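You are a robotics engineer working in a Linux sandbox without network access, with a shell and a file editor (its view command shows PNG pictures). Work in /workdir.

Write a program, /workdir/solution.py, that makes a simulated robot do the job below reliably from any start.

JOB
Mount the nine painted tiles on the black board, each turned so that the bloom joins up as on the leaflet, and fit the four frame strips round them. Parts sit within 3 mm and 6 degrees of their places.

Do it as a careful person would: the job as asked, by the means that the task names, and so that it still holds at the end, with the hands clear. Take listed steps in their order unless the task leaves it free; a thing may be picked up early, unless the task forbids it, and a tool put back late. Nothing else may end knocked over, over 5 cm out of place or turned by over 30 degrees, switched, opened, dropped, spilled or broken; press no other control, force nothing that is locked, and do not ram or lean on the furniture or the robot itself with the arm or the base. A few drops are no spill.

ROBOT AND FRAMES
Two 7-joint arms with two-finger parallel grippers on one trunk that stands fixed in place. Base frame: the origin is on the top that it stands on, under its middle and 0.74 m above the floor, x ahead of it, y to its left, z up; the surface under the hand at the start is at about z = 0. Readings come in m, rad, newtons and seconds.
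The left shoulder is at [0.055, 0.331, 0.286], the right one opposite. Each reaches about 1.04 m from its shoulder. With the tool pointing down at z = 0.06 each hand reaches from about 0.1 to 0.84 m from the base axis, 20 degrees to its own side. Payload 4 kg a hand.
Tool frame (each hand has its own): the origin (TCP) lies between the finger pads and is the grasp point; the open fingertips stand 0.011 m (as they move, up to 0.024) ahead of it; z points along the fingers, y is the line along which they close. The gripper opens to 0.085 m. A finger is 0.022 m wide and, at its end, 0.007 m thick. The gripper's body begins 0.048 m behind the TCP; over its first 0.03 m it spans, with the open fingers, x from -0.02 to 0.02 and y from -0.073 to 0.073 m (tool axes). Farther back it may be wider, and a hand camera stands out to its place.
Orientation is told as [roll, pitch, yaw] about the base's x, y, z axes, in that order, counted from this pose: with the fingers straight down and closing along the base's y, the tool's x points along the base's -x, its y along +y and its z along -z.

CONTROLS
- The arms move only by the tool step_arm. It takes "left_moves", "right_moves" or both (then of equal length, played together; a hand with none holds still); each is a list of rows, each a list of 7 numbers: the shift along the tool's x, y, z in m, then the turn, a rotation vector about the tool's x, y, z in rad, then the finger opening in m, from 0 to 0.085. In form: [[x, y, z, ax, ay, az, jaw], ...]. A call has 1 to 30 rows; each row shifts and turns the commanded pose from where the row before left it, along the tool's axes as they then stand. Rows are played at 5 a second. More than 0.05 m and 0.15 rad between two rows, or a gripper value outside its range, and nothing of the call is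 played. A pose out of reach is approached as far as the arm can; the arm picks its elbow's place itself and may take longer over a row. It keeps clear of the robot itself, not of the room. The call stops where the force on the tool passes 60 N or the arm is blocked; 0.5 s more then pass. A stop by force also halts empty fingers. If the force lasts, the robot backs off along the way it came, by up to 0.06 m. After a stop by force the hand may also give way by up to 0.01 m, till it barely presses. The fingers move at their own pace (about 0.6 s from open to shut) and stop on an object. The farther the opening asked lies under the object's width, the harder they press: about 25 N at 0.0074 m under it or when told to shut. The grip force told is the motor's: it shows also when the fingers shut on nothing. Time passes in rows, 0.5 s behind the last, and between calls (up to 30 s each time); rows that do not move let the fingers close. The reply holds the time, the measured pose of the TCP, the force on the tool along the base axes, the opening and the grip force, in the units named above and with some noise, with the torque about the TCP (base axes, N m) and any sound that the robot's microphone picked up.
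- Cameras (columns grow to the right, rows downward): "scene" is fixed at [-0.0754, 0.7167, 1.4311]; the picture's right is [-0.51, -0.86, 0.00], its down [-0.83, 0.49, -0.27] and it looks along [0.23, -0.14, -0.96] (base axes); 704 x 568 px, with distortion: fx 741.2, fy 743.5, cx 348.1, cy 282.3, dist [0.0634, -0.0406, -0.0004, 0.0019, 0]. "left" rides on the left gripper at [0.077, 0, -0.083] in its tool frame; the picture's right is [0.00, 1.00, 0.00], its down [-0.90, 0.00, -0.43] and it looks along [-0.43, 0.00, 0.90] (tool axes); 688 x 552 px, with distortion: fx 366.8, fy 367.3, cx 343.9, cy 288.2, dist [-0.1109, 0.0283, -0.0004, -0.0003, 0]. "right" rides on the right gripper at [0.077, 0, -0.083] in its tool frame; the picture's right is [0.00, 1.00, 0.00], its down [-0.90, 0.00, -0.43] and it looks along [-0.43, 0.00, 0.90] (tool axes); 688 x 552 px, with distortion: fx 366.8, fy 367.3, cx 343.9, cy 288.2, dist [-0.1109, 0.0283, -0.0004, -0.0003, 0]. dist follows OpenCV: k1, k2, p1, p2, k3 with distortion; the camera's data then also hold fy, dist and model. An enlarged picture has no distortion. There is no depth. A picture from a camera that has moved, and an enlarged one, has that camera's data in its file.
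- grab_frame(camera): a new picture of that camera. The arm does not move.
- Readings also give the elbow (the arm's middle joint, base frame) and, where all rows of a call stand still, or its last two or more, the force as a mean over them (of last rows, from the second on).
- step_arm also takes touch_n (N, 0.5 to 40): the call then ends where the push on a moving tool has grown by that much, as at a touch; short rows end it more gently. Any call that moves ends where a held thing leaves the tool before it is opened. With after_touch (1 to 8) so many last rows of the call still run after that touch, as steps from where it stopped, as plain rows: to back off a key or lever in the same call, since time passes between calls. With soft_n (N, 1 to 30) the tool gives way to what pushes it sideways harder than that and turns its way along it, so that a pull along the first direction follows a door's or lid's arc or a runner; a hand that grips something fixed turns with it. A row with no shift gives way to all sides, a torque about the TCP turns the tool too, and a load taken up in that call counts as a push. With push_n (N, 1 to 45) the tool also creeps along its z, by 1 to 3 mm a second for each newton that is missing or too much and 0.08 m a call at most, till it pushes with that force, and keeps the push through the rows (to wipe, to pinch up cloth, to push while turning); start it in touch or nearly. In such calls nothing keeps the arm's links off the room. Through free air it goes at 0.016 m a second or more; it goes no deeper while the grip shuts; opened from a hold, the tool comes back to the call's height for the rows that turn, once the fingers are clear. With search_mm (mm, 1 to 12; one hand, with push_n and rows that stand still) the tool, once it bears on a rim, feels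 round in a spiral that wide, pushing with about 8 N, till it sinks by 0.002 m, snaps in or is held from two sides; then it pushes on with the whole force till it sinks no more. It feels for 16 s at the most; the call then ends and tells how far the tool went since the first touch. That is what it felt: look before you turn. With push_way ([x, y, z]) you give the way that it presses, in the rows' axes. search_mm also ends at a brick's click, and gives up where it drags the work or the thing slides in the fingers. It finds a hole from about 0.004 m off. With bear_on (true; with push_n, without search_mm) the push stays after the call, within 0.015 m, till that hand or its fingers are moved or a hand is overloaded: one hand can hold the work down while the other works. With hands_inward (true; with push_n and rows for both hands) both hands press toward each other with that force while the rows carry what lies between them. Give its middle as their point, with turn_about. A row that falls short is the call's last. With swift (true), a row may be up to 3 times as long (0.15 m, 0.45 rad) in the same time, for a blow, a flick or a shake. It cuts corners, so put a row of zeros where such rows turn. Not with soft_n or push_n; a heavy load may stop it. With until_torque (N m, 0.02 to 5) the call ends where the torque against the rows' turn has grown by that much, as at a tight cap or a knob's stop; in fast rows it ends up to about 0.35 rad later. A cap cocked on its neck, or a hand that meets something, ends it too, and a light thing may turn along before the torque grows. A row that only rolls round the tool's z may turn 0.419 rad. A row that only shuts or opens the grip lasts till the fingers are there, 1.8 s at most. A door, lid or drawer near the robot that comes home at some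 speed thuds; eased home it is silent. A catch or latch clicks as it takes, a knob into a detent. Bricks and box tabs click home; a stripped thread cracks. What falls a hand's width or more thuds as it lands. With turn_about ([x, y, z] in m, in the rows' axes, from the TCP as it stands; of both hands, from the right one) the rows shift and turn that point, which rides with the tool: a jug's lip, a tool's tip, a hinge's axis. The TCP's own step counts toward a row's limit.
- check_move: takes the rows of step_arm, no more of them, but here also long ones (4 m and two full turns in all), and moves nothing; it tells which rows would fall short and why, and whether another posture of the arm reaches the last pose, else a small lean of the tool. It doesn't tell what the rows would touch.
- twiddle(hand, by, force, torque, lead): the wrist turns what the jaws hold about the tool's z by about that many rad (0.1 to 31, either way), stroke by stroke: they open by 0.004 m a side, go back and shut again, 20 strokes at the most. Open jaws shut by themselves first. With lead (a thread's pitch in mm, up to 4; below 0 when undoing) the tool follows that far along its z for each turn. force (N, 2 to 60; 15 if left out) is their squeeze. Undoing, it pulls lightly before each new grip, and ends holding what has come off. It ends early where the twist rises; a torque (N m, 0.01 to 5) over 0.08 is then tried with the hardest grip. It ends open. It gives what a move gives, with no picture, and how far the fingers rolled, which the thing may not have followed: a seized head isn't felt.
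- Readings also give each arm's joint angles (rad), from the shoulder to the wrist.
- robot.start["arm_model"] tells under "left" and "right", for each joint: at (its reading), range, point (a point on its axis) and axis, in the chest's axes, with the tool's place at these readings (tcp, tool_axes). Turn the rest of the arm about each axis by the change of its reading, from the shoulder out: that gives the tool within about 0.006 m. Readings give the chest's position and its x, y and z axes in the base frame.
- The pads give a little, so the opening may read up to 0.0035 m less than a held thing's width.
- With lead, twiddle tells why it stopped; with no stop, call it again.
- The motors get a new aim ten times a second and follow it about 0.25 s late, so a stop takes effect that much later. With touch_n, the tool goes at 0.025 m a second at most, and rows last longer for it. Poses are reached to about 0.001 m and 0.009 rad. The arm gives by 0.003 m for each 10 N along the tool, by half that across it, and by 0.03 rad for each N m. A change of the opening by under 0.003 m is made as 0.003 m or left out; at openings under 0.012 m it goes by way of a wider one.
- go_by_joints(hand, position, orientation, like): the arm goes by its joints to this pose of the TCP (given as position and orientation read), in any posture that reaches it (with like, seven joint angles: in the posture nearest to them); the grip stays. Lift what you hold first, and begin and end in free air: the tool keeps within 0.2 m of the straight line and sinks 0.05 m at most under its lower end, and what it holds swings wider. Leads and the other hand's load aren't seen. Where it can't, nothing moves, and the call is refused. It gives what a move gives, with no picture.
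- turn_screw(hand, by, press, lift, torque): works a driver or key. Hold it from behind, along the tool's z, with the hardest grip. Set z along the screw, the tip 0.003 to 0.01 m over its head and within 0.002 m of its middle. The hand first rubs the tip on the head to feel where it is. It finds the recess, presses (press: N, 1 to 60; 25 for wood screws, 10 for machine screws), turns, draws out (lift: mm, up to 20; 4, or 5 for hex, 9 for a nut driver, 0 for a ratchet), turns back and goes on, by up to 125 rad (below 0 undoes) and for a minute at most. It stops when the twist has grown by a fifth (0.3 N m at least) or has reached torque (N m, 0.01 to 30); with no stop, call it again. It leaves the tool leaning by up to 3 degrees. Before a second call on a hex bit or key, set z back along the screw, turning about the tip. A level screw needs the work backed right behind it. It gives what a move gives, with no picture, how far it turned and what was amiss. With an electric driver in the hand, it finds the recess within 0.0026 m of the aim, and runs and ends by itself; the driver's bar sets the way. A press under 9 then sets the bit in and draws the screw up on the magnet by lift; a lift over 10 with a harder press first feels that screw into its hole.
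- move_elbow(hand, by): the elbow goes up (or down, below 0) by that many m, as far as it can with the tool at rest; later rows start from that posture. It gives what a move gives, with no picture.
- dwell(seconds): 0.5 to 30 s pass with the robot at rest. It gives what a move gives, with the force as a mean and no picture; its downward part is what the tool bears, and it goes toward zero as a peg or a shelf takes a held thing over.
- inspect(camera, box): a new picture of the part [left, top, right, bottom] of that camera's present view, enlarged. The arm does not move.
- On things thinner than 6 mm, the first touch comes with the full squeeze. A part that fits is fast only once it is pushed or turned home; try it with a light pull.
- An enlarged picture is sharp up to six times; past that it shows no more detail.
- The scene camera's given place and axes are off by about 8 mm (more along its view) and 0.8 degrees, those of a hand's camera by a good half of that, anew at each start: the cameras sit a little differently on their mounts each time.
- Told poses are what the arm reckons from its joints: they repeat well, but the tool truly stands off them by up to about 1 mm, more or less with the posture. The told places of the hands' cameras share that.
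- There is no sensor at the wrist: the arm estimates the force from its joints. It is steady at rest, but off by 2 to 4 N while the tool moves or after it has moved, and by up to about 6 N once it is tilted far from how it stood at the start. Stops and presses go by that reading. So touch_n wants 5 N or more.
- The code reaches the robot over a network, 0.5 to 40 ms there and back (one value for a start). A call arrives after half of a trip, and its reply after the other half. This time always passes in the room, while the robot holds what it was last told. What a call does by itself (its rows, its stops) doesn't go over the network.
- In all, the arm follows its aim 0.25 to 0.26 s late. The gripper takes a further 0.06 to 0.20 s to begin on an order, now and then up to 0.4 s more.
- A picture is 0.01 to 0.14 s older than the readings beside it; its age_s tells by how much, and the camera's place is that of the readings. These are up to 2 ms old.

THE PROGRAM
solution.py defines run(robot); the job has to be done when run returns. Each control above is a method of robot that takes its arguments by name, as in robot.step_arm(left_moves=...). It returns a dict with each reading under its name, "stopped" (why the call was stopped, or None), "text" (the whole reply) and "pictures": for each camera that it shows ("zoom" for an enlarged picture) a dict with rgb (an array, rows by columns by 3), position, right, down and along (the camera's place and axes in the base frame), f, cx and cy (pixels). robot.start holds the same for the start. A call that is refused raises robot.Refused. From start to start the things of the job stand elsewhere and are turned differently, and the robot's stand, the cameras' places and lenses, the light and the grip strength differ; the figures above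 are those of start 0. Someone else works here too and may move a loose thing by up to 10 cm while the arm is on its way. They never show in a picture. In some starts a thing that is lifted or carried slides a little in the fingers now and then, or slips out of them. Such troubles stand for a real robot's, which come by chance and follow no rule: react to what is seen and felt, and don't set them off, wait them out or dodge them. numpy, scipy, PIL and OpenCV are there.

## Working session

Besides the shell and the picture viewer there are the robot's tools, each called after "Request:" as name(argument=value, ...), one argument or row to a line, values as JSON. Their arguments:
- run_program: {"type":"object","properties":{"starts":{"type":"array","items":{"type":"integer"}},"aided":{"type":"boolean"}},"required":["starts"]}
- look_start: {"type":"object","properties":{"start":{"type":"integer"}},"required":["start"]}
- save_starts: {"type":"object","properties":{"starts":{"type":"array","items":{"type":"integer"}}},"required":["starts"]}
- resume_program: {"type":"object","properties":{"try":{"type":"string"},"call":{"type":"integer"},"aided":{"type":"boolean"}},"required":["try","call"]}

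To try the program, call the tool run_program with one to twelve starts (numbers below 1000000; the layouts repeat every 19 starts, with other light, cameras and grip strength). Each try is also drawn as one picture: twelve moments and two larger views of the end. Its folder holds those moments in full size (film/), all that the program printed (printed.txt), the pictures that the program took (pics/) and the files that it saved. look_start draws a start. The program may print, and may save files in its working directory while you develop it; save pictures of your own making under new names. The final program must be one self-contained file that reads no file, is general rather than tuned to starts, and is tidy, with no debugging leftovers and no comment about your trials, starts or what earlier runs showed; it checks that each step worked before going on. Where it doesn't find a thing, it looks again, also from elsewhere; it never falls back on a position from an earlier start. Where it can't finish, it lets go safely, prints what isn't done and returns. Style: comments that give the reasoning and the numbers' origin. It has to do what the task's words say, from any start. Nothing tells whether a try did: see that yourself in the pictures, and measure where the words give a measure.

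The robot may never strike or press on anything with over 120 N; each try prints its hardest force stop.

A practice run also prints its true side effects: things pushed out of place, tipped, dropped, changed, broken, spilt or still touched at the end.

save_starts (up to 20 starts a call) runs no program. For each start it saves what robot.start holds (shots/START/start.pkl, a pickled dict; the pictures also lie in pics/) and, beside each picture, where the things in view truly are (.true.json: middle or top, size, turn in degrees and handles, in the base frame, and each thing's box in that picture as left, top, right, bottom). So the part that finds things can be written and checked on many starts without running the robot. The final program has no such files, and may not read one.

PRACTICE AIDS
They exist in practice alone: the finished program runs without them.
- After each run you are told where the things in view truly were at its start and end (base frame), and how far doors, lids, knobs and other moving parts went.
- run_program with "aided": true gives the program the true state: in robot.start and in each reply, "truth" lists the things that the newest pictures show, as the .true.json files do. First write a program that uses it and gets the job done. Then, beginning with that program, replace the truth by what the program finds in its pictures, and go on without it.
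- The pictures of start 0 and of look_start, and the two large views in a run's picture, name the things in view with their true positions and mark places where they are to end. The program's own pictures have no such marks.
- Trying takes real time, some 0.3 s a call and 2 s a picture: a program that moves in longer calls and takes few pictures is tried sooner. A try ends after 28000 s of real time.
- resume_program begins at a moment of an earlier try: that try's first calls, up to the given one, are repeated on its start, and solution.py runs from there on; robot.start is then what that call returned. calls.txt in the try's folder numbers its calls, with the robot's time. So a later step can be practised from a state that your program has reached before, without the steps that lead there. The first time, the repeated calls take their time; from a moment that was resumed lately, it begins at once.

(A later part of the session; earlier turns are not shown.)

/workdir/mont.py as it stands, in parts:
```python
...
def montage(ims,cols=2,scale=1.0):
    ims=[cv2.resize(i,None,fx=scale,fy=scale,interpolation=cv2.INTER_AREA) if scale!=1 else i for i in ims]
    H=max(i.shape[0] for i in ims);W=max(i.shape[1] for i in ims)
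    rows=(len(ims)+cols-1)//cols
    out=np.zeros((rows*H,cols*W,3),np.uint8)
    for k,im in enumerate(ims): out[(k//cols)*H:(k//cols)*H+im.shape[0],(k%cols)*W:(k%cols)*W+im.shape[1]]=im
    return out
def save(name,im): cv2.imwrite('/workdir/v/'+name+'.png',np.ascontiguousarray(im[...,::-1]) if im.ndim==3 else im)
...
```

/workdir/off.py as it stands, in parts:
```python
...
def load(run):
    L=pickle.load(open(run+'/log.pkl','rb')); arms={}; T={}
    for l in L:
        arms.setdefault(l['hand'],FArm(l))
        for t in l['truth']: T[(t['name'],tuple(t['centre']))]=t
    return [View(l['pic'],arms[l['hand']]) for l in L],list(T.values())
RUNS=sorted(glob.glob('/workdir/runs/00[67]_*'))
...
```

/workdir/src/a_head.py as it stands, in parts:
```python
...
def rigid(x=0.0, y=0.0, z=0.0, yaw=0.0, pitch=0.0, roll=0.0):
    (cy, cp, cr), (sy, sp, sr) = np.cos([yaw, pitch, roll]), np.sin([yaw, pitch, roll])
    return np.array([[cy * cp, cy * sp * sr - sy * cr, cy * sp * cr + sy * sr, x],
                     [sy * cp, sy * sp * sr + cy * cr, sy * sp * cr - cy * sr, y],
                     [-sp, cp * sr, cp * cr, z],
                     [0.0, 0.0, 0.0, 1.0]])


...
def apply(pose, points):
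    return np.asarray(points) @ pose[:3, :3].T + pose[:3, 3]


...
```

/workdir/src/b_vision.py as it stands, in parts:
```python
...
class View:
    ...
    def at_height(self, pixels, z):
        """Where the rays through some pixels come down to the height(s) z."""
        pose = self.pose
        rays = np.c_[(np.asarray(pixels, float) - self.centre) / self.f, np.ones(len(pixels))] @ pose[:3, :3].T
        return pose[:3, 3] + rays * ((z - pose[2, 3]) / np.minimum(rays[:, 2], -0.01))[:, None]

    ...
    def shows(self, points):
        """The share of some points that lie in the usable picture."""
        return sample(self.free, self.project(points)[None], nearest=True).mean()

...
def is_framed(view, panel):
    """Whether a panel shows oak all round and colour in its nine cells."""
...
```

```bash
cd /workdir && cat src/b_vision.py
```

```text
# ---------------------------------------------------------------- pictures

def blur(image, sigma):
    return cv2.GaussianBlur(image, (0, 0), sigma)


def camera_pose(picture):
    pose = np.eye(4)
    pose[:3, :3] = Rotation.from_matrix(np.c_[picture["right"], picture["down"], picture["along"]]).as_matrix()
    pose[:3, 3] = picture["position"]
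    return pose


class View:
    """A hand camera's picture, free of distortion, with the pose that it was taken from."""

    def __init__(self, picture, arm):
        self.arm, self.told, self.f = arm, camera_pose(picture), picture["f"]
        self.zoom = self.f / arm.lens["f"]
        self.centre = np.array([picture["cx"], picture["cy"]]) - 0.5  # told from a pixel's corner
        rgb = picture["rgb"]
        self.free = np.ones(rgb.shape[:2], np.uint8)
        if "dist" in picture:
            lens = np.array([[self.f, 0, self.centre[0]], [0, picture["fy"], self.centre[1]], [0, 0, 1]])
            border = 40  # straightening a barrel lens pushes the picture's rim outward
            self.centre = self.centre + border
            plain = np.array([[self.f, 0, self.centre[0]], [0, self.f, self.centre[1]], [0, 0, 1]])
            size = (rgb.shape[1] + 2 * border, rgb.shape[0] + 2 * border)
            maps = cv2.initUndistortRectifyMap(lens, np.asarray(picture["dist"]), None, plain, size, cv2.CV_32FC1)
            rgb = cv2.remap(rgb, *maps, cv2.INTER_CUBIC, borderMode=cv2.BORDER_REPLICATE)
            self.free = cv2.remap(self.free, *maps, cv2.INTER_NEAREST)
        self.rgb = rgb
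        margin = 0.0015 if arm.calibrated else 0.007  # the told mount is some 5 mm off
        for low, high in finger_boxes(arm.opening):
            box = corners(np.subtract(low, margin), np.add(high, margin))
            self.free = self.without(apply(self.tool, box))

    @property
    def pose(self):
        return self.told @ self.arm.correction

    @property
    def tool(self):
        """The tool's pose at the moment of the picture, finer than the readings give it."""
        return self.told @ inverse(self.arm.mount)

    def pixels(self, in_camera):
        return in_camera[..., :2] / np.maximum(in_camera[..., 2:], 0.005) * self.f + self.centre

    def project(self, points):
        return self.pixels(apply(inverse(self.pose), points))

    def at_height(self, pixels, z):
        """Where the rays through some pixels come down to the height(s) z."""
        pose = self.pose
        rays = np.c_[(np.asarray(pixels, float) - self.centre) / self.f, np.ones(len(pixels))] @ pose[:3, :3].T
        return pose[:3, 3] + rays * ((z - pose[2, 3]) / np.minimum(rays[:, 2], -0.01))[:, None]

    def without(self, *solids):
        """The mask of usable pixels, less those that some solids cover."""
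        free = self.free.copy()
        for solid in solids:
            hull = cv2.convexHull(np.clip(self.project(solid), -2e4, 2e4).astype(np.int32))
            cv2.fillConvexPoly(free, hull, 0)
        return free

    def shows(self, points):
        """The share of some points that lie in the usable picture."""
        return sample(self.free, self.project(points)[None], nearest=True).mean()

    def channel(self, name):
        """A grey picture in which one kind of thing is high and its surroundings are low."""
        red, green, blue = cv2.split(blur(self.rgb.astype(np.float32), 0.7))
        most, least = np.maximum(np.maximum(red, green), blue), np.minimum(np.minimum(red, green), blue)
        if name == "dark":
            return -most / max(np.median(most[self.free > 0]), 60.0)
        if name == "colour":
            return (most - least) / (most + 20)
        if name in ("no blue", "no green"):  # oak print and black lack blue, purple and black lack green
            return -(blue if name == "no blue" else green) / 150
        # Warmth, as a ratio, holds in shade. Oak has about 0.4; the cap keeps paint from outdoing it.
        warm = np.clip((red - blue) / (red + blue + 20), -0.05, 0.42) / 0.4
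        if name == "oak":  # green lies 0.6 of the way from blue to red, unlike in red or yellow paint
            return warm * np.exp(-((green - blue) / np.maximum(red - blue, 5) - 0.6) ** 2 / 0.06)
        return warm


def sample(image, pixels, nearest=False):
    pixels = np.clip(pixels, -1e4, 1e4).astype(np.float32)
    return cv2.remap(image, pixels[..., 0], pixels[..., 1], cv2.INTER_NEAREST if nearest else cv2.INTER_LINEAR)


def plane_grid(half, spacing):
    """x and y of a square grid round the origin; x grows with the columns, y with the rows."""
    steps = np.arange(-round(half / spacing), round(half / spacing) + 1) * spacing
    return np.meshgrid(steps, steps)


def scan(view, image, z, shape, half, yaws, spacing, count):
    """The best few (score, pose) of a flat shape at height z anywhere in a picture.

    shape(x, y) gives two masks: where the image should be high and where it should be low.
    The score is the difference of the two means, taken in a map of the table from above.
    """
    middle = view.at_height([view.centre - (0, 0.2 * view.f)], z)[0]
    x, y = plane_grid(min(0.5, 1.3 * np.linalg.norm(middle - view.pose[:3, 3])), spacing)
    x, y = x + middle[0], y + middle[1]
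    pixels = view.project(np.stack([x, y, np.full_like(x, z)], -1))
    seen = sample(view.free, pixels, nearest=True) > 0
    if not seen.any():
        return []
    top = sample(image, pixels)
    top = np.where(seen, top - np.median(top[seen]), 0).astype(np.float32)  # unseen counts as table
    u, v = plane_grid(half, spacing)
    best, best_yaw = np.full(top.shape, -np.inf), np.zeros(top.shape)
    for yaw in yaws:
        high, low = shape(u * np.cos(yaw) + v * np.sin(yaw), v * np.cos(yaw) - u * np.sin(yaw))
        score = cv2.filter2D(top, -1, (high / high.sum() - low / low.sum()).astype(np.float32),
                             borderType=cv2.BORDER_CONSTANT)
        best_yaw[score > best] = yaw
        best = np.maximum(best, score)
    found = []
    for _ in range(count):
        at = np.unravel_index(best.argmax(), best.shape)
        found.append((best[at], rigid(x[at], y[at], 0, best_yaw[at])))
        high, _ = shape(*apply(inverse(found[-1][1]), np.stack([x, y, 0 * x], -1))[..., :2].transpose(2, 0, 1))
        hull = cv2.convexHull(cv2.findNonZero(high.astype(np.uint8)))
        best[cv2.dilate(cv2.fillConvexPoly(np.zeros(top.shape, np.uint8), hull, 1), np.ones((5, 5))) > 0] = -np.inf
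    return found


# ---------------------------------------------------------------- fitting outlines

def gauss_newton(residual, x, spread, noise, steps, scale=np.inf):
    """Least squares with a prior x = 0 +- spread; a spread of 0 fixes that number.

    Residuals well beyond `scale` are outliers and lose their weight.
    """
    free = np.flatnonzero(spread)
    x, prior = x.copy(), 1 / np.asarray(spread, float)[free] ** 2
    for _ in range(steps):
        r = residual(x)
        slopes = np.array([(residual(x + 1e-4 * np.eye(len(x))[i]) - r) / 1e-4 for i in free])
        weighted = slopes / (1 + (r / scale) ** 2) / noise ** 2
        x[free] -= np.linalg.solve(weighted @ slopes.T + np.diag(prior), weighted @ r + prior * x[free])
    return x


def outline_edges(view, image, free, solid, to_camera, reach):
    """Looks across a convex solid's outline for the place where the image falls off.

    Returns points on the solid's edges, their outward normals in the picture, the pixels found
    and which of them are real edges. Stretches that are hidden or out of view are left out.
    """
    pixels = view.pixels(apply(to_camera, solid))
    hull = cv2.convexHull(np.clip(pixels, -1e4, 1e4).astype(np.float32), returnPoints=False)[:, 0]
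    points, normals = [], []
    for i, j in zip(hull, np.roll(hull, -1)):
        along = pixels[j] - pixels[i]
        length = max(np.linalg.norm(along), 1e-6)
        count = int(np.clip(length / (5 * view.zoom), 1, 60))
        points.append(solid[i] + np.outer((np.arange(count) + 0.5) / count, solid[j] - solid[i]))
        normals.append(np.tile([along[1] / length, -along[0] / length], (count, 1)))
    points, normals = np.concatenate(points), np.concatenate(normals)
    step = 0.5 * max(1.0, view.zoom / 2)
    offsets = np.arange(-round(reach / step) - 3, round(reach / step) + 4) * step
    lines = view.pixels(apply(to_camera, points))[:, None] + offsets[:, None] * normals[:, None]
    seen = sample(free, lines, nearest=True).all(1)
    if not seen.any():
        return points[seen], normals[seen], normals[seen], seen[seen]
    points, normals, lines = points[seen], normals[seen], lines[seen]
    profile = sample(image, lines)
    fall, offsets = profile[:, :-4] - profile[:, 4:], offsets[2:-2]
    peak = (fall * (1 - 0.4 * (offsets / reach) ** 2))[:, 1:-1].argmax(1) + 1  # nearer edges count more
    before, top, after = (fall[np.arange(len(peak)), peak + k] for k in (-1, 0, 1))
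    offset = offsets[peak] + step * np.clip(0.5 * (before - after) / np.minimum(before - 2 * top + after, -1e-6), -1, 1)
    real = (top > 0.06) & (top >= before) & (top >= after)  # grain stays under 0.06 in all channels
    return points, normals, lines[:, lines.shape[1] // 2] + offset[:, None] * normals, real


def fit_outlines(views, groups, locate, spread, reaches, covers=()):
    """Moves a model till its outlines lie on the edges in some pictures.

    groups: (channel, solids). locate(view, x) is the model's pose in that camera for the unknowns
    x, whose prior is 0 +- spread. Each round looks for edges within the next of `reaches` (in m),
    but not where `covers` hide the model. Blur makes an outline seem a little wider or narrower,
    so each group's swelling is an unknown too.
    Returns x and, for each group, how many outline points are in view and how many of them fit.
    """
    size = len(spread)
    x, spread = np.zeros(size + len(groups)), np.r_[spread, [0.6] * len(groups)]
    images = [[view.channel(name) for name, _ in groups] for view in views]
    masks = [view.without(*covers) for view in views]
    for reach in reaches:
        edges = []
        for view, channels, free in zip(views, images, masks):
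            to_camera = locate(view, x[:size])
            for g, (_, solids) in enumerate(groups):
                depths = [max(apply(to_camera, solid.mean(0))[2], 0.08) for solid in solids]
                found = [outline_edges(view, channels[g], free, solid, to_camera, max(reach * view.f / depth, 2.5))
                         for solid, depth in zip(solids, depths)]
                edges.append((view, g, *map(np.concatenate, zip(*found))))
        group = np.concatenate([np.full(len(edge[2]), edge[1]) for edge in edges])
        real = np.concatenate([edge[5] for edge in edges])

        def misses(x):  # in pixels of the plain picture
            return np.concatenate([
                (((view.pixels(apply(locate(view, x[:size]), points)) - pixels) * normals).sum(1) + x[size + g])
                / view.zoom for view, g, points, normals, pixels, _ in edges])

        if real.sum() >= 10:
            # Neighbouring points share their errors: all together count as about 20 of 0.3 px.
            x = gauss_newton(lambda x: misses(x)[real], x, spread, 0.3 * np.sqrt(real.sum() / 20), 4,
                             scale=max(0.5, 300 * reach))
    fits = real & (abs(misses(x)) < 1.0)
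    return x[:size], np.bincount(group, minlength=len(groups)), np.bincount(group[fits], minlength=len(groups))


def fit_pose(view, groups, pose, spread, reaches, covers=()):
    """fit_outlines for one thing in one picture; the spread is along the thing's own axes."""
    to_camera = inverse(view.pose) @ pose
    x, seen, fits = fit_outlines([view], groups, lambda _, x: to_camera @ rigid(*x), spread, reaches, covers)
    return pose @ rigid(*x), seen, fits


FLAT = (0.02, 0.02, 0, 0.2, 0, 0)  # the spread of a thing that lies flat at a known height
FREE = (0.02, 0.02, 0.02, 0.2, 0.2, 0.2)
WIDE, NARROW = (0.008, 0.005, 0.003, 0.0015, 0.0015), (0.003, 0.0015, 0.0015)
BOARD_OUTLINES = [("dark", [SLAB]), ("warm", PEGS), ("warm", DOWELS)]
STRIP_OUTLINES = [("warm", [STRIP_BODY]), ("dark", HOLES)]


# ---------------------------------------------------------------- finding the things

def board_guesses(view):
    """Dark between the nine cells and along the rim; lighter on the cells, bare or tiled, and round it."""
    def shape(x, y):
        out = np.maximum(abs(x), abs(y))
        off_cell = np.maximum(abs(x - nearest_turn(0, x, PITCH)), abs(y - nearest_turn(0, y, PITCH)))
        cell = (off_cell < PEG / 2) & (out < 1.5 * PITCH)
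        dark = (out < BOARD / 2) & ((off_cell > TILE[0] / 2) | (out > 1.5 * PITCH))
        return dark, cell | ((out > BOARD / 2) & (out < BOARD / 2 + 0.008))
    return scan(view, view.channel("dark"), BOARD_TOP + 0.004, shape, 0.19, np.radians(np.arange(0, 90, 3)), 0.004, 2)


def strip_guesses(view):
    """A band of oak with something else on both sides and beyond its ends."""
    def shape(x, y):
        band = (abs(x) < 0.11) & (abs(y) < 0.009)
        beside = (abs(x) < 0.11) & (abs(abs(y) - 0.021) < 0.004)
        return band, beside | ((abs(abs(x) - 0.135) < 0.015) & (abs(y) < 0.009))
    return scan(view, view.channel("oak"), 0.75 * STRIP[2], shape, 0.152, np.radians(np.arange(0, 180, 3)), 0.004, 6)


def find_disc(view):
    """(quality, pose) of the clock face: a dark or coloured ring, not oak, with a round outline."""
    def shape(x, y):
        radius = np.hypot(x, y)
        return abs(radius - DISC_RADIUS + 0.012) < 0.011, abs(radius - DISC_RADIUS - 0.008) < 0.007
    image = view.channel("colour") - view.channel("oak").clip(0) + view.channel("dark")
    for _, guess in scan(view, image, DISC_TOP, shape, 0.11, [0.0], 0.004, 1):
        rim = [("no green", [circle(DISC_RADIUS, DISC_TOP, count=64)])]
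        pose, seen, fits = fit_pose(view, rim, guess, (0.02, 0.02, 0.004, 0, 0, 0), WIDE)
        if seen[0] >= 40 and fits[0] >= 0.75 * seen[0]:
            return fits[0], pose
    return 0, None


PANEL_CORNERS = np.array([(-1, -1, 0), (-1, 1, 0), (1, 1, 0), (1, -1, 0)]) * PANEL / 2
PANEL_ON_CARD = rigid(0, 0, PANEL_HEIGHT, roll=QUARTER - CARD_LEAN)


def find_panel(view):
    """The pose of the leaflet's view FROM ABOVE (x right, y up the card), or None.

    Of all four-cornered patches of ink only this one is a square of the right size when its
    corners are set at the heights that they have on the leaning card.
    """
    model = apply(PANEL_ON_CARD, PANEL_CORNERS)
    blue, best = view.rgb[..., 2], (0.004, None)
    for level in (60, 85, 110, 135):
        ink = cv2.morphologyEx((blue < level).astype(np.uint8), cv2.MORPH_OPEN, np.ones((2, 2)))
        for contour in cv2.findContours(ink, cv2.RETR_LIST, cv2.CHAIN_APPROX_SIMPLE)[0]:
            hull = cv2.convexHull(contour)
            area = cv2.contourArea(contour)
            if area < 900 or area < 0.9 * cv2.contourArea(hull):
                continue
            quad = cv2.approxPolyDP(hull, 0.03 * cv2.arcLength(hull, True), True)[:, 0]
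            for shift in range(4 if len(quad) == 4 else 0):
                seen = view.at_height(np.roll(quad, shift, 0), model[:, 2])[:, :2] @ (1, 1j)
                flat = model[:, :2] @ (1, 1j)
                yaw = np.angle(np.vdot(flat, seen - seen.mean()))
                miss = abs(seen - seen.mean() - flat * np.exp(1j * yaw)).max()
                pose = rigid(seen.mean().real, seen.mean().imag, 0, yaw) @ PANEL_ON_CARD
                if miss < best[0] and view.shows(apply(pose, 1.1 * PANEL_CORNERS)) == 1 and is_framed(view, pose):
                    best = (miss, pose)
    return best[1]


def is_framed(view, panel):
    """Whether a panel shows oak all round and colour in its nine cells."""
    scale = PANEL / BOARD
    frame = np.concatenate([apply(place, [(x, 0, 0) for x in (-0.04, 0, 0.04)]) for place in STRIP_PLACES])
    cells = np.array([(x + 0.01, y + 0.01, 0) for x, y in CELLS])
    warm, colour = (sample(view.channel(name), view.project(apply(panel, points * (scale, scale, 0)))[None])
                    for name, points in (("warm", frame), ("colour", cells)))
    return np.mean(warm > 0.5) > 0.8 and np.median(colour) > 0.4


# ---------------------------------------------------------------- the tiles' paintings

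SAMPLES = 48  # a painting is compared on 48 x 48 points ...
PAINTED = 0.048  # ... over its inner 48 mm, as the leaflet draws lines along the tiles' edges


def cut_out(view, rgb, top, side=PAINTED):
    """The picture of a square in the xy plane of the pose `top`, and which points of it are seen."""
    quad = view.project(apply(top, np.array([(-1, -1, 0), (1, -1, 0), (1, 1, 0), (-1, 1, 0)]) * side / 2))
    size = 2 * SAMPLES
    warp = cv2.getPerspectiveTransform(np.float32([(0, 0), (size, 0), (size, size), (0, size)]) - 0.5, np.float32(quad))
    fine = cv2.warpPerspective(rgb, warp, (size, size), flags=cv2.INTER_LINEAR | cv2.WARP_INVERSE_MAP)
    return cv2.resize(fine, (SAMPLES, SAMPLES), interpolation=cv2.INTER_AREA)


def pattern(patch, sigma):
    """A patch's lines at one scale, evened out in contrast, so that shade and sheen drop out."""
    lines = blur(patch, sigma) - blur(patch, 3 * sigma)
    return lines / np.sqrt(blur((lines ** 2).mean(2), 4 * sigma) + 9.0)[..., None]  # 3 grey levels are grain


def unit(rows):
    rows = rows - rows.mean(-1, keepdims=True)
    return rows / (np.linalg.norm(rows, axis=-1, keepdims=True) + 1e-6)


TILE_TOP = rigid(z=TILE[2] / 2)


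def fit_painting(view, painting, pose, spread, sigmas=(3.0, 1.5, 0.8)):
    """Moves a tile till its painting matches the picture, from coarse to fine: (pose, correlation)."""
    rgb, x = view.rgb.astype(np.float32), np.zeros(6)
    for sigma in sigmas:
        wanted = unit(pattern(painting, sigma).ravel())

        def misses(x):
            return unit(pattern(cut_out(view, rgb, pose @ TILE_TOP @ rigid(*x)), sigma).ravel()) - wanted

        x = gauss_newton(misses, x, spread, 0.05, 5)
    return pose @ TILE_TOP @ rigid(*x) @ inverse(TILE_TOP), 1 - (misses(x) ** 2).sum() / 2


class Bloom:
    """The nine paintings, cut from an enlarged picture of the leaflet's view FROM ABOVE."""

    YAWS = np.radians(np.arange(0, 360, 10))
    SPACING = 0.0025

    def __init__(self, view, panel):
        scale, rgb = PANEL / BOARD, view.rgb.astype(np.float32)
        self.paintings = [cut_out(view, rgb, panel @ rigid(x * scale, y * scale), PAINTED * scale) for x, y in CELLS]
        # For a first guess, each painting's inner disc is kept coarsely, in every turn.
        x, y = plane_grid(PAINTED / 2, self.SPACING)
        self.disc = np.hypot(x, y) < PAINTED / 2
        turned = np.exp(-1j * self.YAWS)[:, None] * (x + 1j * y)[self.disc]
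        pixels = (np.stack([turned.real, turned.imag], -1) / PAINTED * SAMPLES + (SAMPLES - 1) / 2).clip(0, SAMPLES - 1)
        self.discs = np.array([unit(sample(blur(p, 1.5), pixels).reshape(len(self.YAWS), -1)) for p in self.paintings])

    def guesses(self, view):
        """(correlation, tile number, pose) for each patch of colour that is a tile's size."""
        def shape(x, y):
            return np.hypot(x, y) < 0.022, abs(np.hypot(x, y) - 0.045) < 0.008

        found, reach, rgb = [], 6, view.rgb.astype(np.float32)
        x, y = plane_grid(PAINTED / 2 + reach * self.SPACING, self.SPACING)
        for score, spot in scan(view, view.channel("colour"), TILE[2], shape, 0.056, [0.0], 0.004, 20):
            if score < 0.05:
                break
            smooth = blur(rgb, 0.001 * view.f / np.linalg.norm(spot[:3, 3] - view.pose[:3, 3]))
            top = sample(smooth, view.project(apply(spot, np.stack([x, y, np.full_like(x, TILE[2])], -1))))
            windows = np.lib.stride_tricks.sliding_window_view(top, self.disc.shape, (0, 1))
            match = unit(windows.transpose(0, 1, 3, 4, 2)[:, :, self.disc].reshape(*windows.shape[:2], -1))
            match = np.tensordot(self.discs, match, (2, 2))
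            number = match.max((1, 2, 3)).argmax()
            for _ in range(2):  # the best turn, and the best that is well apart from it
                turn, row, column = np.unravel_index(match[number].argmax(), match[number].shape)
                pose = spot @ rigid((column - reach) * self.SPACING, (row - reach) * self.SPACING, TILE[2] / 2, self.YAWS[turn])
                found.append((match[number, turn, row, column], number, pose))
                match[number, (turn + np.arange(-3, 4)) % len(self.YAWS)] = -1
        return sorted(found, key=lambda guess: -guess[0])
```

```bash
cd /workdir && cat solution.py && cat off.py && cat t1.py && cat mont.py
```

```text
import numpy as np, pickle, time, cv2
from scipy.spatial.transform import Rotation as Rot
DOWN=np.diag([-1.,1,-1,1])
def rigid(x=0,y=0,z=0,yaw=0,pitch=0,roll=0):
    T=np.eye(4); T[:3,:3]=Rot.from_euler('xyz',[roll,pitch,yaw]).as_matrix(); T[:3,3]=x,y,z; return T
class Arm:
    def __init__(s,robot,name):
        s.robot=robot; s.name=name; s.side=1 if name=='left' else -1
        s.base=np.array(robot.start['arm_model'][name]['point'][0][:2]); s.read(robot.start); s.jaw=.085
    def read(s,r):
        s.r=r; s.q=r[s.name+'_joint angles']; s.v=np.r_[r[s.name+'_position'],r[s.name+'_orientation'][::-1]]
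        az=s.az(s.v); want=az+np.pi-s.side*s.q[6]
        s.v[3]+=2*np.pi*np.round((want-s.v[3])/2/np.pi)
    def az(s,v): return np.arctan2(v[1]-s.base[1],v[0]-s.base[0])
    def rows(s,path,step=.03,turn=.12):
        out=[];a=s.v;T=rigid(*a)@DOWN
        for b in path:
            b=np.array(b); n=int(max(1,np.ceil(np.linalg.norm((b-a)[:3])/step),np.ceil(abs(b-a)[3:].sum()/turn)))
            for k in range(1,n+1):
                U=rigid(*(a+(b-a)*k/n))@DOWN; D=np.linalg.inv(T)@U; T=U
                out.append([float(v) for v in (*D[:3,3],*Rot.from_matrix(D[:3,:3]).as_rotvec(),s.jaw)])
            a=b
        return out
    def go(s,*path):
        c=s.robot.check_move(**{s.name+'_moves':s.rows(path,.15,.6)})['text']
        rows=s.rows(path)+[[0]*6+[s.jaw]]
        for k in range(0,len(rows),30):
            s.read(s.robot.step_arm(**{s.name+'_moves':rows[k:k+30]}))
            if s.r['stopped']: break
        if s.r['stopped'] or not c.startswith('every'): print(s.name,np.round(path[-1],2),np.round((s.v-path[-1])*1e3,0),s.q,s.r[s.name+'_elbow'],s.r['stopped'],'' if c.startswith('every') else c)
    def polar(s,az,r,z,pitch,phi=.35):
        az=np.radians(az)*s.side
        return [s.base[0]+r*np.cos(az),s.base[1]+r*np.sin(az),z,az+np.pi-s.side*(np.pi-phi),pitch,0]
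def run(robot):
    L,R=Arm(robot,'left'),Arm(robot,'right'); log=[]
    def pic(a,tag,box=None):
        r=robot.grab_frame(camera=a.name) if box is None else robot.inspect(camera=a.name,box=box)
        p=list(r['pictures'].values())[0]
        log.append(dict(tag=tag,hand=a.name,pic=p,v=a.v.copy(),truth=r.get('truth')))
    for a in (R,L): a.go(a.polar(40,.36,.33,0))
    for a,azs in ((L,(85,40,-5,-50)),(R,(40,-5,-45))):
        for az in azs:
            for pitch in (.35,-.15):
                a.go(a.polar(az,.37,.33,pitch)); pic(a,'survey')
        a.go(a.polar(0,.36,.33,0),a.polar(50,.36,.33,0))
    pickle.dump(log,open('log.pkl','wb'))
import pickle,glob,time,json,sys
for f in ('a_head','b_vision'): exec(compile(open(f'/workdir/src/{f}.py').read(),f,'exec'))
from mont import montage,save
class FArm:
    calibrated=False; opening=.085
    def __init__(s,l):
        s.lens=l['pic']; s.correction=np.eye(4); s.mount=inverse(rigid(*l['v'])@DOWN)@camera_pose(l['pic'])
def load(run):
    L=pickle.load(open(run+'/log.pkl','rb')); arms={}; T={}
    for l in L:
        arms.setdefault(l['hand'],FArm(l))
        for t in l['truth']: T[(t['name'],tuple(t['centre']))]=t
    return [View(l['pic'],arms[l['hand']]) for l in L],list(T.values())
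RUNS=sorted(glob.glob('/workdir/runs/00[67]_*'))
def err(pose,T,name,period=360):
    c=[t for t in T if name in t['name']]; t=min(c,key=lambda t:np.hypot(*(np.array(t['centre'][:2])-pose[:2,3])))
    return np.hypot(*(np.array(t['centre'][:2])-pose[:2,3]))*1e3,(np.degrees(numbers(pose)[3])-t['yaw']+period/2)%period-period/2
from off import *
for run in RUNS:
    vs,T=load(run); t0=time.time(); out=[];o2=[];o3=[]
    for i,v in enumerate(vs):
        for sc,g in board_guesses(v)[:1]:
            p,seen,fits=fit_pose(v,BOARD_OUTLINES,g,(.02,.02,.004,.2,0,0),WIDE)
            e=err(p,T,'board',90)
            if e[0]<30 or fits.sum()>.4*seen.sum(): out.append(f"{i}:{sc:.2f} {fits[0]}/{seen[0]} {fits[1]}/{seen[1]} e{e[0]:.0f},{e[1]:.1f}")
        q,d=find_disc(v)
        if d is not None: o2.append(f"{i}:{q} e{err(d,T,'clock face')[0]:.0f}")
        p=find_panel(v)
        if p is not None:
            c=p@inverse(PANEL_ON_CARD)@rigid(-PANEL_RIGHT,0.062)
            o3.append(f"{i}:"+("e%.0f,%.1f"%err(c,T,'leaflet') if any('leaflet' in t['name'] for t in T) else str(np.round(numbers(c)[[0,1,3]],2))))
    print(run[-9:],round(time.time()-t0,1),'BOARD',' | '.join(out)); print('    DISC',' '.join(o2),'  PANEL',' '.join(o3))
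import sys,cv2,numpy as np,pickle
def montage(ims,cols=2,scale=1.0):
    ims=[cv2.resize(i,None,fx=scale,fy=scale,interpolation=cv2.INTER_AREA) if scale!=1 else i for i in ims]
    H=max(i.shape[0] for i in ims);W=max(i.shape[1] for i in ims)
    rows=(len(ims)+cols-1)//cols
    out=np.zeros((rows*H,cols*W,3),np.uint8)
    for k,im in enumerate(ims): out[(k//cols)*H:(k//cols)*H+im.shape[0],(k%cols)*W:(k%cols)*W+im.shape[1]]=im
    return out
def save(name,im): cv2.imwrite('/workdir/v/'+name+'.png',np.ascontiguousarray(im[...,::-1]) if im.ndim==3 else im)
if __name__=='__main__':
    L=pickle.load(open(sys.argv[1]+'/log.pkl','rb'))
    idx=eval(sys.argv[2]); cols=int(sys.argv[3]); sc=float(sys.argv[4])
    ims=[]
    for i in idx:
        im=L[i]['pic']['rgb'].copy(); cv2.putText(im,f"{i} {L[i]['tag']}",(5,25),0,.8,(255,255,0),2); ims.append(im)
    save('m',montage(ims,cols,sc))
```

```bash
cd /workdir && ls runs && python3 mont.py runs/006_start22 "range(14)" 4 0.55; ls runs/006_start22 2>/dev/null | head; python3 - <<'E'
import pickle,json
s=pickle.load(open('/workdir/shots/0/start.pkl','rb'))
print(s.keys())
print(s['arm_model'])
print({k:(v if k!='rgb' else v.shape) for k,v in s['pictures']['left'].items()})
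E
```

```text
002_start7
003_start7
004_start7
005_start7
006_start0
006_start1
007_start104
007_start126
007_start146
007_start167
007_start22
007_start43
007_start63
007_start84
dict_keys(['stopped', 'text', 'time_s', 'left_position', 'left_orientation', 'left_contact_force', 'left_torque', 'left_opening', 'left_grip_force', 'left_joint angles', 'left_elbow', 'right_position', 'right_orientation', 'right_contact_force', 'right_torque', 'right_opening', 'right_grip_force', 'right_joint angles', 'right_elbow', 'chest position', 'chest axes', 'pictures', 'arm_model'])
{'left': {'at': [-1.40796, 0.40492, 0.23771, 1.40569, -0.09687, 1.34286, -1.49243], 'range': [[-3.05433, 3.05433], [-2.19911, 2.19911], [-3.05433, 3.05433], [0.03491, 2.53073], [-3.05433, 3.05433], [-2.04204, 2.04204], [-3.05433, 3.05433]], 'point': [[0.06, 0.33, -0.1283], [0.0547, 0.3309, 0.0], [0.0618, 0.4137, 0.1934], [0.0816, 0.4958, 0.3862], [0.0722, 0.6986, 0.3383], [0.0643, 0.8015, 0.3143], [0.0648, 0.8014, 0.1469]], 'axis': [[0.0, 0.0, -1.0], [-0.9868, 0.1622, 0.0], [0.0639, 0.3888, 0.9191], [-0.9941, -0.0559, 0.0927], [-0.0757, 0.971, -0.2267], [-0.9969, -0.0781, -0.0015], [0.0015, -0.0006, -1.0]], 'slides': [False, False, False, False, False, False, False], 'tcp': [0.065, 0.8013, 0.0048], 'tool_axes': [[-1.0, 0.0002, -0.0015], [0.0002, 1.0, -0.0006], [0.0015, -0.0006, -1.0]]}, 'right': {'at': [0.87266, 0.49148, -0.02286, 1.41249, 0.01134, 1.23779, 2.24554], 'range': [[-3.05433, 3.05433], [-2.19911, 2.19911], [-3.05433, 3.05433], [0.03491, 2.53073], [-3.05433, 3.05433], [-2.04204, 2.04204], [-3.05433, 3.05433]], 'point': [[0.06, -0.33, -0.1283], [0.0641, -0.3335, 0.0], [0.1328, -0.2615, 0.1855], [0.1917, -0.1815, 0.3711], [0.3097, -0.0236, 0.303], [0.3721, 0.0547, 0.2683], [0.3719, 0.0548, 0.1009]],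 'axis': [[0.0, 0.0, 1.0], [-0.766, 0.6428, 0.0], [-0.3034, -0.3615, -0.8816], [-0.7787, 0.6273, 0.0108], [-0.5901, -0.7382, 0.327], [-0.7811, 0.6244, 0.0], [0.0, 0.0001, 1.0]], 'slides': [False, False, False, False, False, False, False], 'tcp': [0.3719, 0.0548, -0.0412], 'tool_axes': [[-1.0, -0.0004, 0.0], [-0.0004, 1.0, -0.0001], [0.0, -0.0001, -1.0]]}}
{'position': array([-0.0124,  0.8018,  0.3738]), 'right': array([ 0.e+00,  1.e+00, -9.e-04]), 'down': array([9.016e-01, 4.000e-04, 4.326e-01]), 'along': array([ 4.326e-01, -8.000e-04, -9.016e-01]), 'f': 366.8, 'cx': 343.9, 'cy': 288.2, 'fy': 367.3, 'dist': array([-0.1109,  0.0283, -0.0004, -0.0003,  0.    ]), 'model': 'radial', 'age_s': 0.033, 'rgb': (552, 688, 3)}Traceback (most recent call last):
  File "/workdir/mont.py", line 11, in <module>
    L=pickle.load(open(sys.argv[1]+'/log.pkl','rb'))
                  ~~~~^^^^^^^^^^^^^^^^^^^^^^^^^^^^^
FileNotFoundError: [Errno 2] No such file or directory: 'runs/006_start22/log.pkl'
```

View /workdir/start0/pics/000_scene.png

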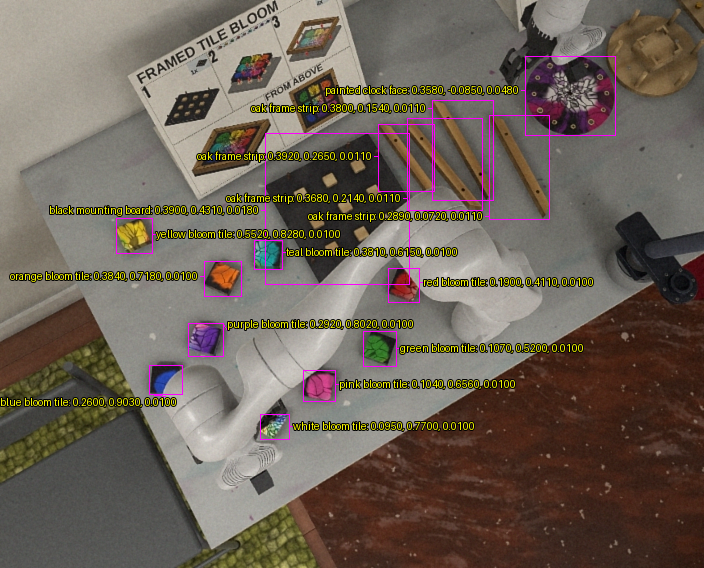

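```bash
cd /workdir && python3 mont.py runs/007_start22 "range(14)" 4 0.55
```

```text
(no output)
```

View /workdir/v/m.png

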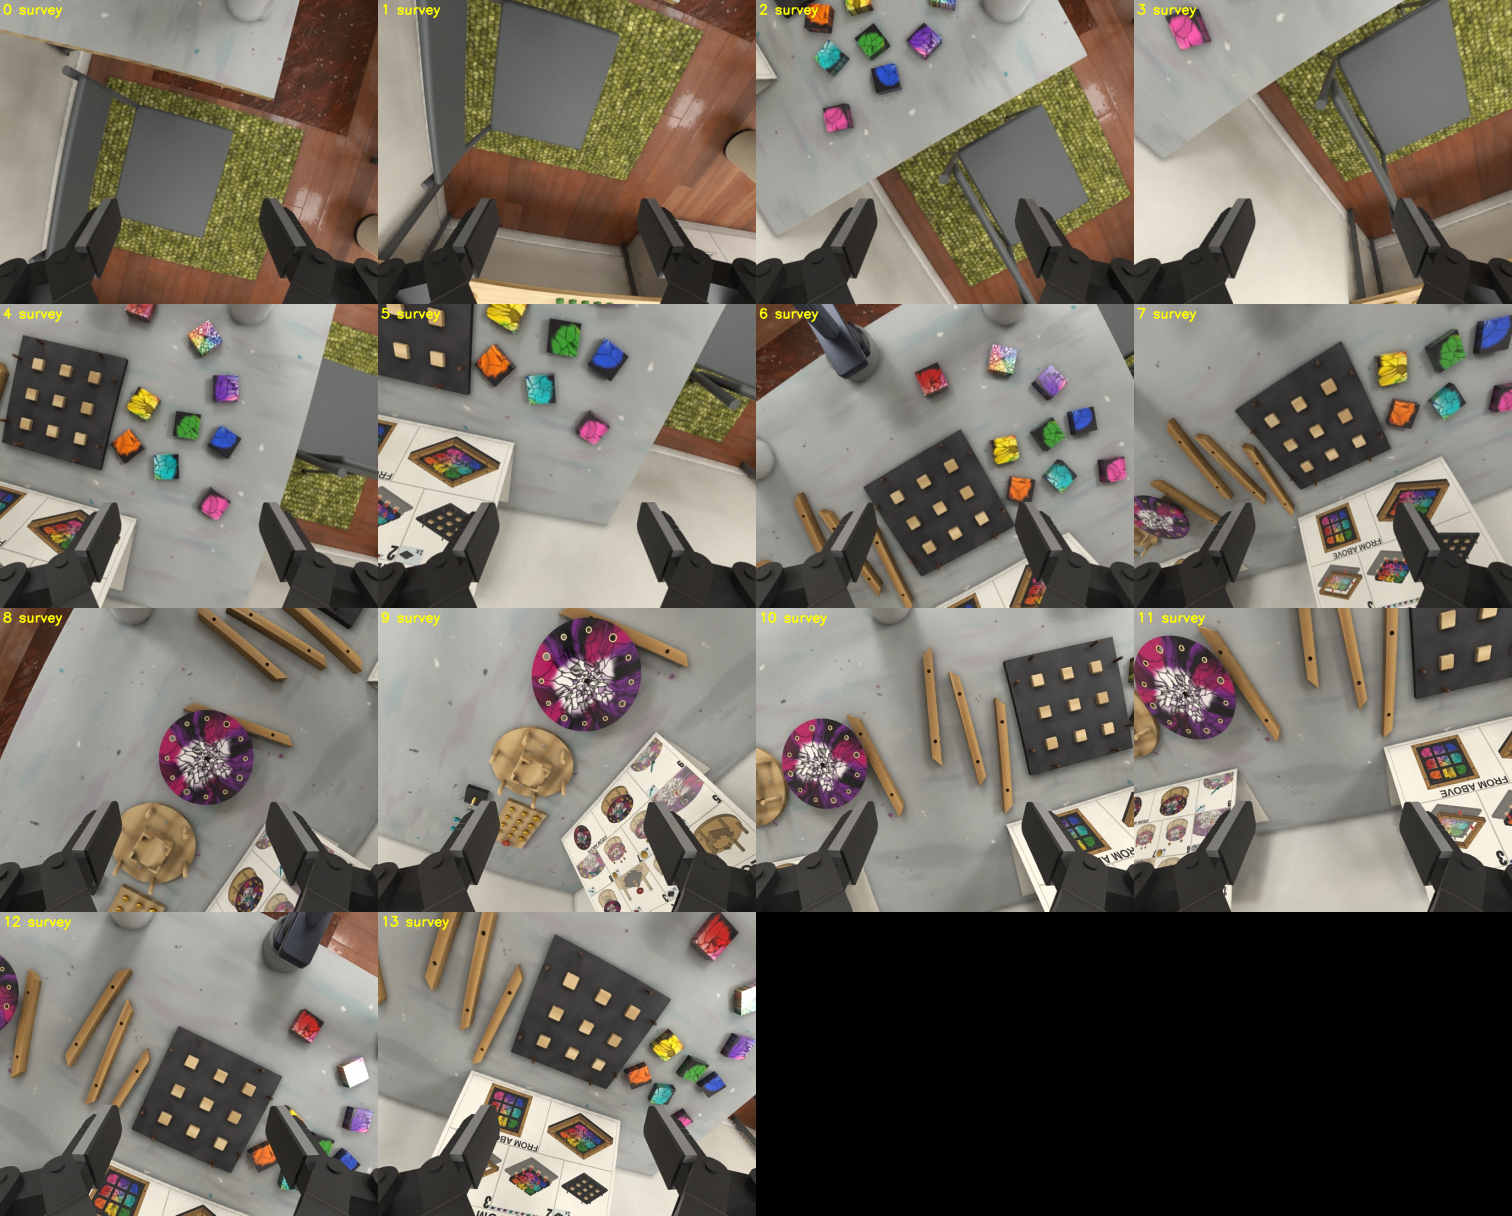

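```bash
cd /workdir && cat > t2.py <<'E'
from off import *
model = apply(PANEL_ON_CARD, PANEL_CORNERS)
for run in RUNS:
    vs,T=load(run)
    print(run[-9:])
    for i,view in enumerate(vs):
        blue=view.rgb[...,2]; out=[]
        for level in (60, 85, 110, 135):
            ink = cv2.morphologyEx((blue < level).astype(np.uint8), cv2.MORPH_OPEN, np.ones((2, 2)))
            for contour in cv2.findContours(ink, cv2.RETR_LIST, cv2.CHAIN_APPROX_SIMPLE)[0]:
                hull = cv2.convexHull(contour)
                area = cv2.contourArea(contour)
                if area < 900 or area < 0.8 * cv2.contourArea(hull): continue
                quad = cv2.approxPolyDP(hull, 0.03 * cv2.arcLength(hull, True), True)[:, 0]
                for shift in range(4 if len(quad) == 4 else 0):
                    seen = view.at_height(np.roll(quad, shift, 0), model[:, 2])[:, :2] @ (1, 1j)
                    flat = model[:, :2] @ (1, 1j)
                    yaw = np.angle(np.vdot(flat, seen - seen.mean()))
                    miss = abs(seen - seen.mean() - flat * np.exp(1j * yaw)).max()
                    pose = rigid(seen.mean().real, seen.mean().imag, 0, yaw) @ PANEL_ON_CARD
                    if miss<.012: out.append(f"L{level} m{miss*1e3:.1f} a{area/cv2.contourArea(hull):.2f} s{view.shows(apply(pose, 1.1 * PANEL_CORNERS))} f{int(is_framed(view,pose))} y{np.degrees(yaw):.0f}")
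        if out: print('   ',i,' | '.join(out[:5]))
E
python3 t2.py
```

```text
06_start0
    4 L60 m11.9 a0.91 s0.5 f0 y-88 | L85 m1.9 a0.98 s0.5 f1 y-88 | L110 m2.0 a0.98 s0.5 f1 y-88 | L135 m1.4 a0.98 s0.5 f1 y-88
    5 L85 m3.0 a0.98 s1.0 f1 y-87 | L110 m2.1 a0.98 s1.0 f1 y-88 | L135 m1.3 a0.98 s1.0 f1 y-88
06_start1
    7 L85 m8.2 a0.85 s1.0 f1 y-97 | L110 m2.9 a0.97 s1.0 f1 y-98 | L135 m2.3 a0.98 s1.0 f1 y-98
    11 L85 m0.9 a0.98 s1.0 f1 y-97 | L110 m0.5 a0.98 s1.0 f1 y-97 | L135 m1.3 a0.98 s1.0 f1 y-98
    13 L85 m1.7 a0.94 s0.75 f1 y-97 | L110 m0.9 a0.98 s0.75 f1 y-97 | L135 m0.8 a0.98 s0.75 f1 y-97
_start104
    7 L85 m1.4 a0.97 s1.0 f1 y-99 | L110 m0.8 a0.97 s1.0 f1 y-100 | L135 m0.9 a0.97 s1.0 f1 y-100
    10 L85 m9.3 a0.98 s0.25 f0 y25 | L85 m2.7 a0.98 s0.25 f1 y-100 | L110 m9.3 a0.98 s0.25 f0 y24 | L110 m1.6 a0.98 s0.25 f1 y-101 | L135 m9.1 a0.98 s0.25 f0 y24
    11 L85 m0.9 a0.98 s1.0 f1 y-100 | L110 m0.2 a0.98 s1.0 f1 y-100 | L135 m0.7 a0.98 s1.0 f1 y-100
    12 L60 m12.0 a0.86 s0.25 f0 y-103
    13 L60 m10.5 a0.87 s0.75 f0 y-100 | L85 m0.9 a0.98 s0.75 f1 y-100 | L110 m0.9 a0.98 s0.75 f1 y-100 | L135 m1.1 a0.98 s0.75 f1 y-100
_start126
    13 L60 m2.0 a0.97 s1.0 f1 y-85 | L85 m0.4 a0.98 s1.0 f1 y-85 | L110 m0.7 a0.98 s1.0 f1 y-85 | L135 m1.4 a0.98 s1.0 f1 y-85
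_start146
    7 L85 m1.0 a0.97 s0.75 f1 y-90 | L110 m0.9 a0.97 s0.75 f1 y-91 | L135 m0.9 a0.97 s0.75 f1 y-90
    11 L85 m3.1 a0.98 s0.75 f1 y-91 | L110 m2.1 a0.98 s0.75 f1 y-91 | L135 m1.9 a0.98 s0.75 f1 y-91
_start167
    7 L85 m2.4 a0.97 s0.5 f1 y-88 | L110 m1.3 a0.97 s0.5 f1 y-89 | L135 m2.0 a0.98 s0.5 f1 y-89
    11 L85 m0.9 a0.98 s0.75 f1 y-90 | L110 m0.6 a0.98 s0.75 f1 y-90 | L135 m0.7 a0.98 s0.75 f1 y-90
7_start22
    7 L85 m2.4 a0.98 s0.75 f1 y-89 | L110 m1.8 a0.97 s0.75 f1 y-89 | L135 m0.9 a0.98 s0.75 f1 y-89
    11 L85 m1.1 a0.97 s0.75 f1 y-89 | L110 m1.0 a0.98 s0.75 f1 y-90 | L135 m1.1 a0.98 s0.75 f1 y-90
7_start43
    7 L85 m2.8 a0.96 s0.5 f1 y-89 | L110 m2.1 a0.97 s0.5 f1 y-90 | L135 m1.2 a0.97 s0.5 f1 y-89
    11 L85 m2.6 a0.98 s1.0 f1 y-90 | L110 m2.3 a0.98 s1.0 f1 y-90 | L135 m1.3 a0.98 s1.0 f1 y-90
7_start63
    7 L85 m4.0 a0.97 s0.75 f1 y-95 | L110 m3.6 a0.97 s0.75 f1 y-95 | L135 m2.7 a0.98 s0.75 f1 y-95
    11 L85 m0.5 a0.98 s0.75 f1 y-94 | L110 m0.8 a0.98 s0.75 f1 y-94 | L135 m0.8 a0.98 s0.75 f1 y-94
7_start84
    7 L85 m6.5 a0.97 s0.5 f1 y-86 | L110 m4.3 a0.97 s0.5 f1 y-86 | L135 m3.3 a0.97 s0.5 f1 y-88
    11 L60 m9.9 a0.86 s0.75 f1 y-87 | L85 m1.5 a0.98 s0.75 f1 y-88 | L110 m0.3 a0.98 s0.75 f1 y-87 | L135 m1.2 a0.98 s0.75 f1 y-87
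    13 L60 m11.5 a0.88 s0.5 f1 y-86
```

```bash
cd /workdir && cat > t3.py <<'E'
from off import *
vs,T=load(RUNS[6])
ims=[]
for i in (7,11):
    im=vs[i].rgb.copy(); im[vs[i].free==0]//=2; im[vs[i].free==0,0]+=60; ims.append(im)
save('m',montage(ims,2,1))
E
python3 t3.py
```

```text
(no output)
```

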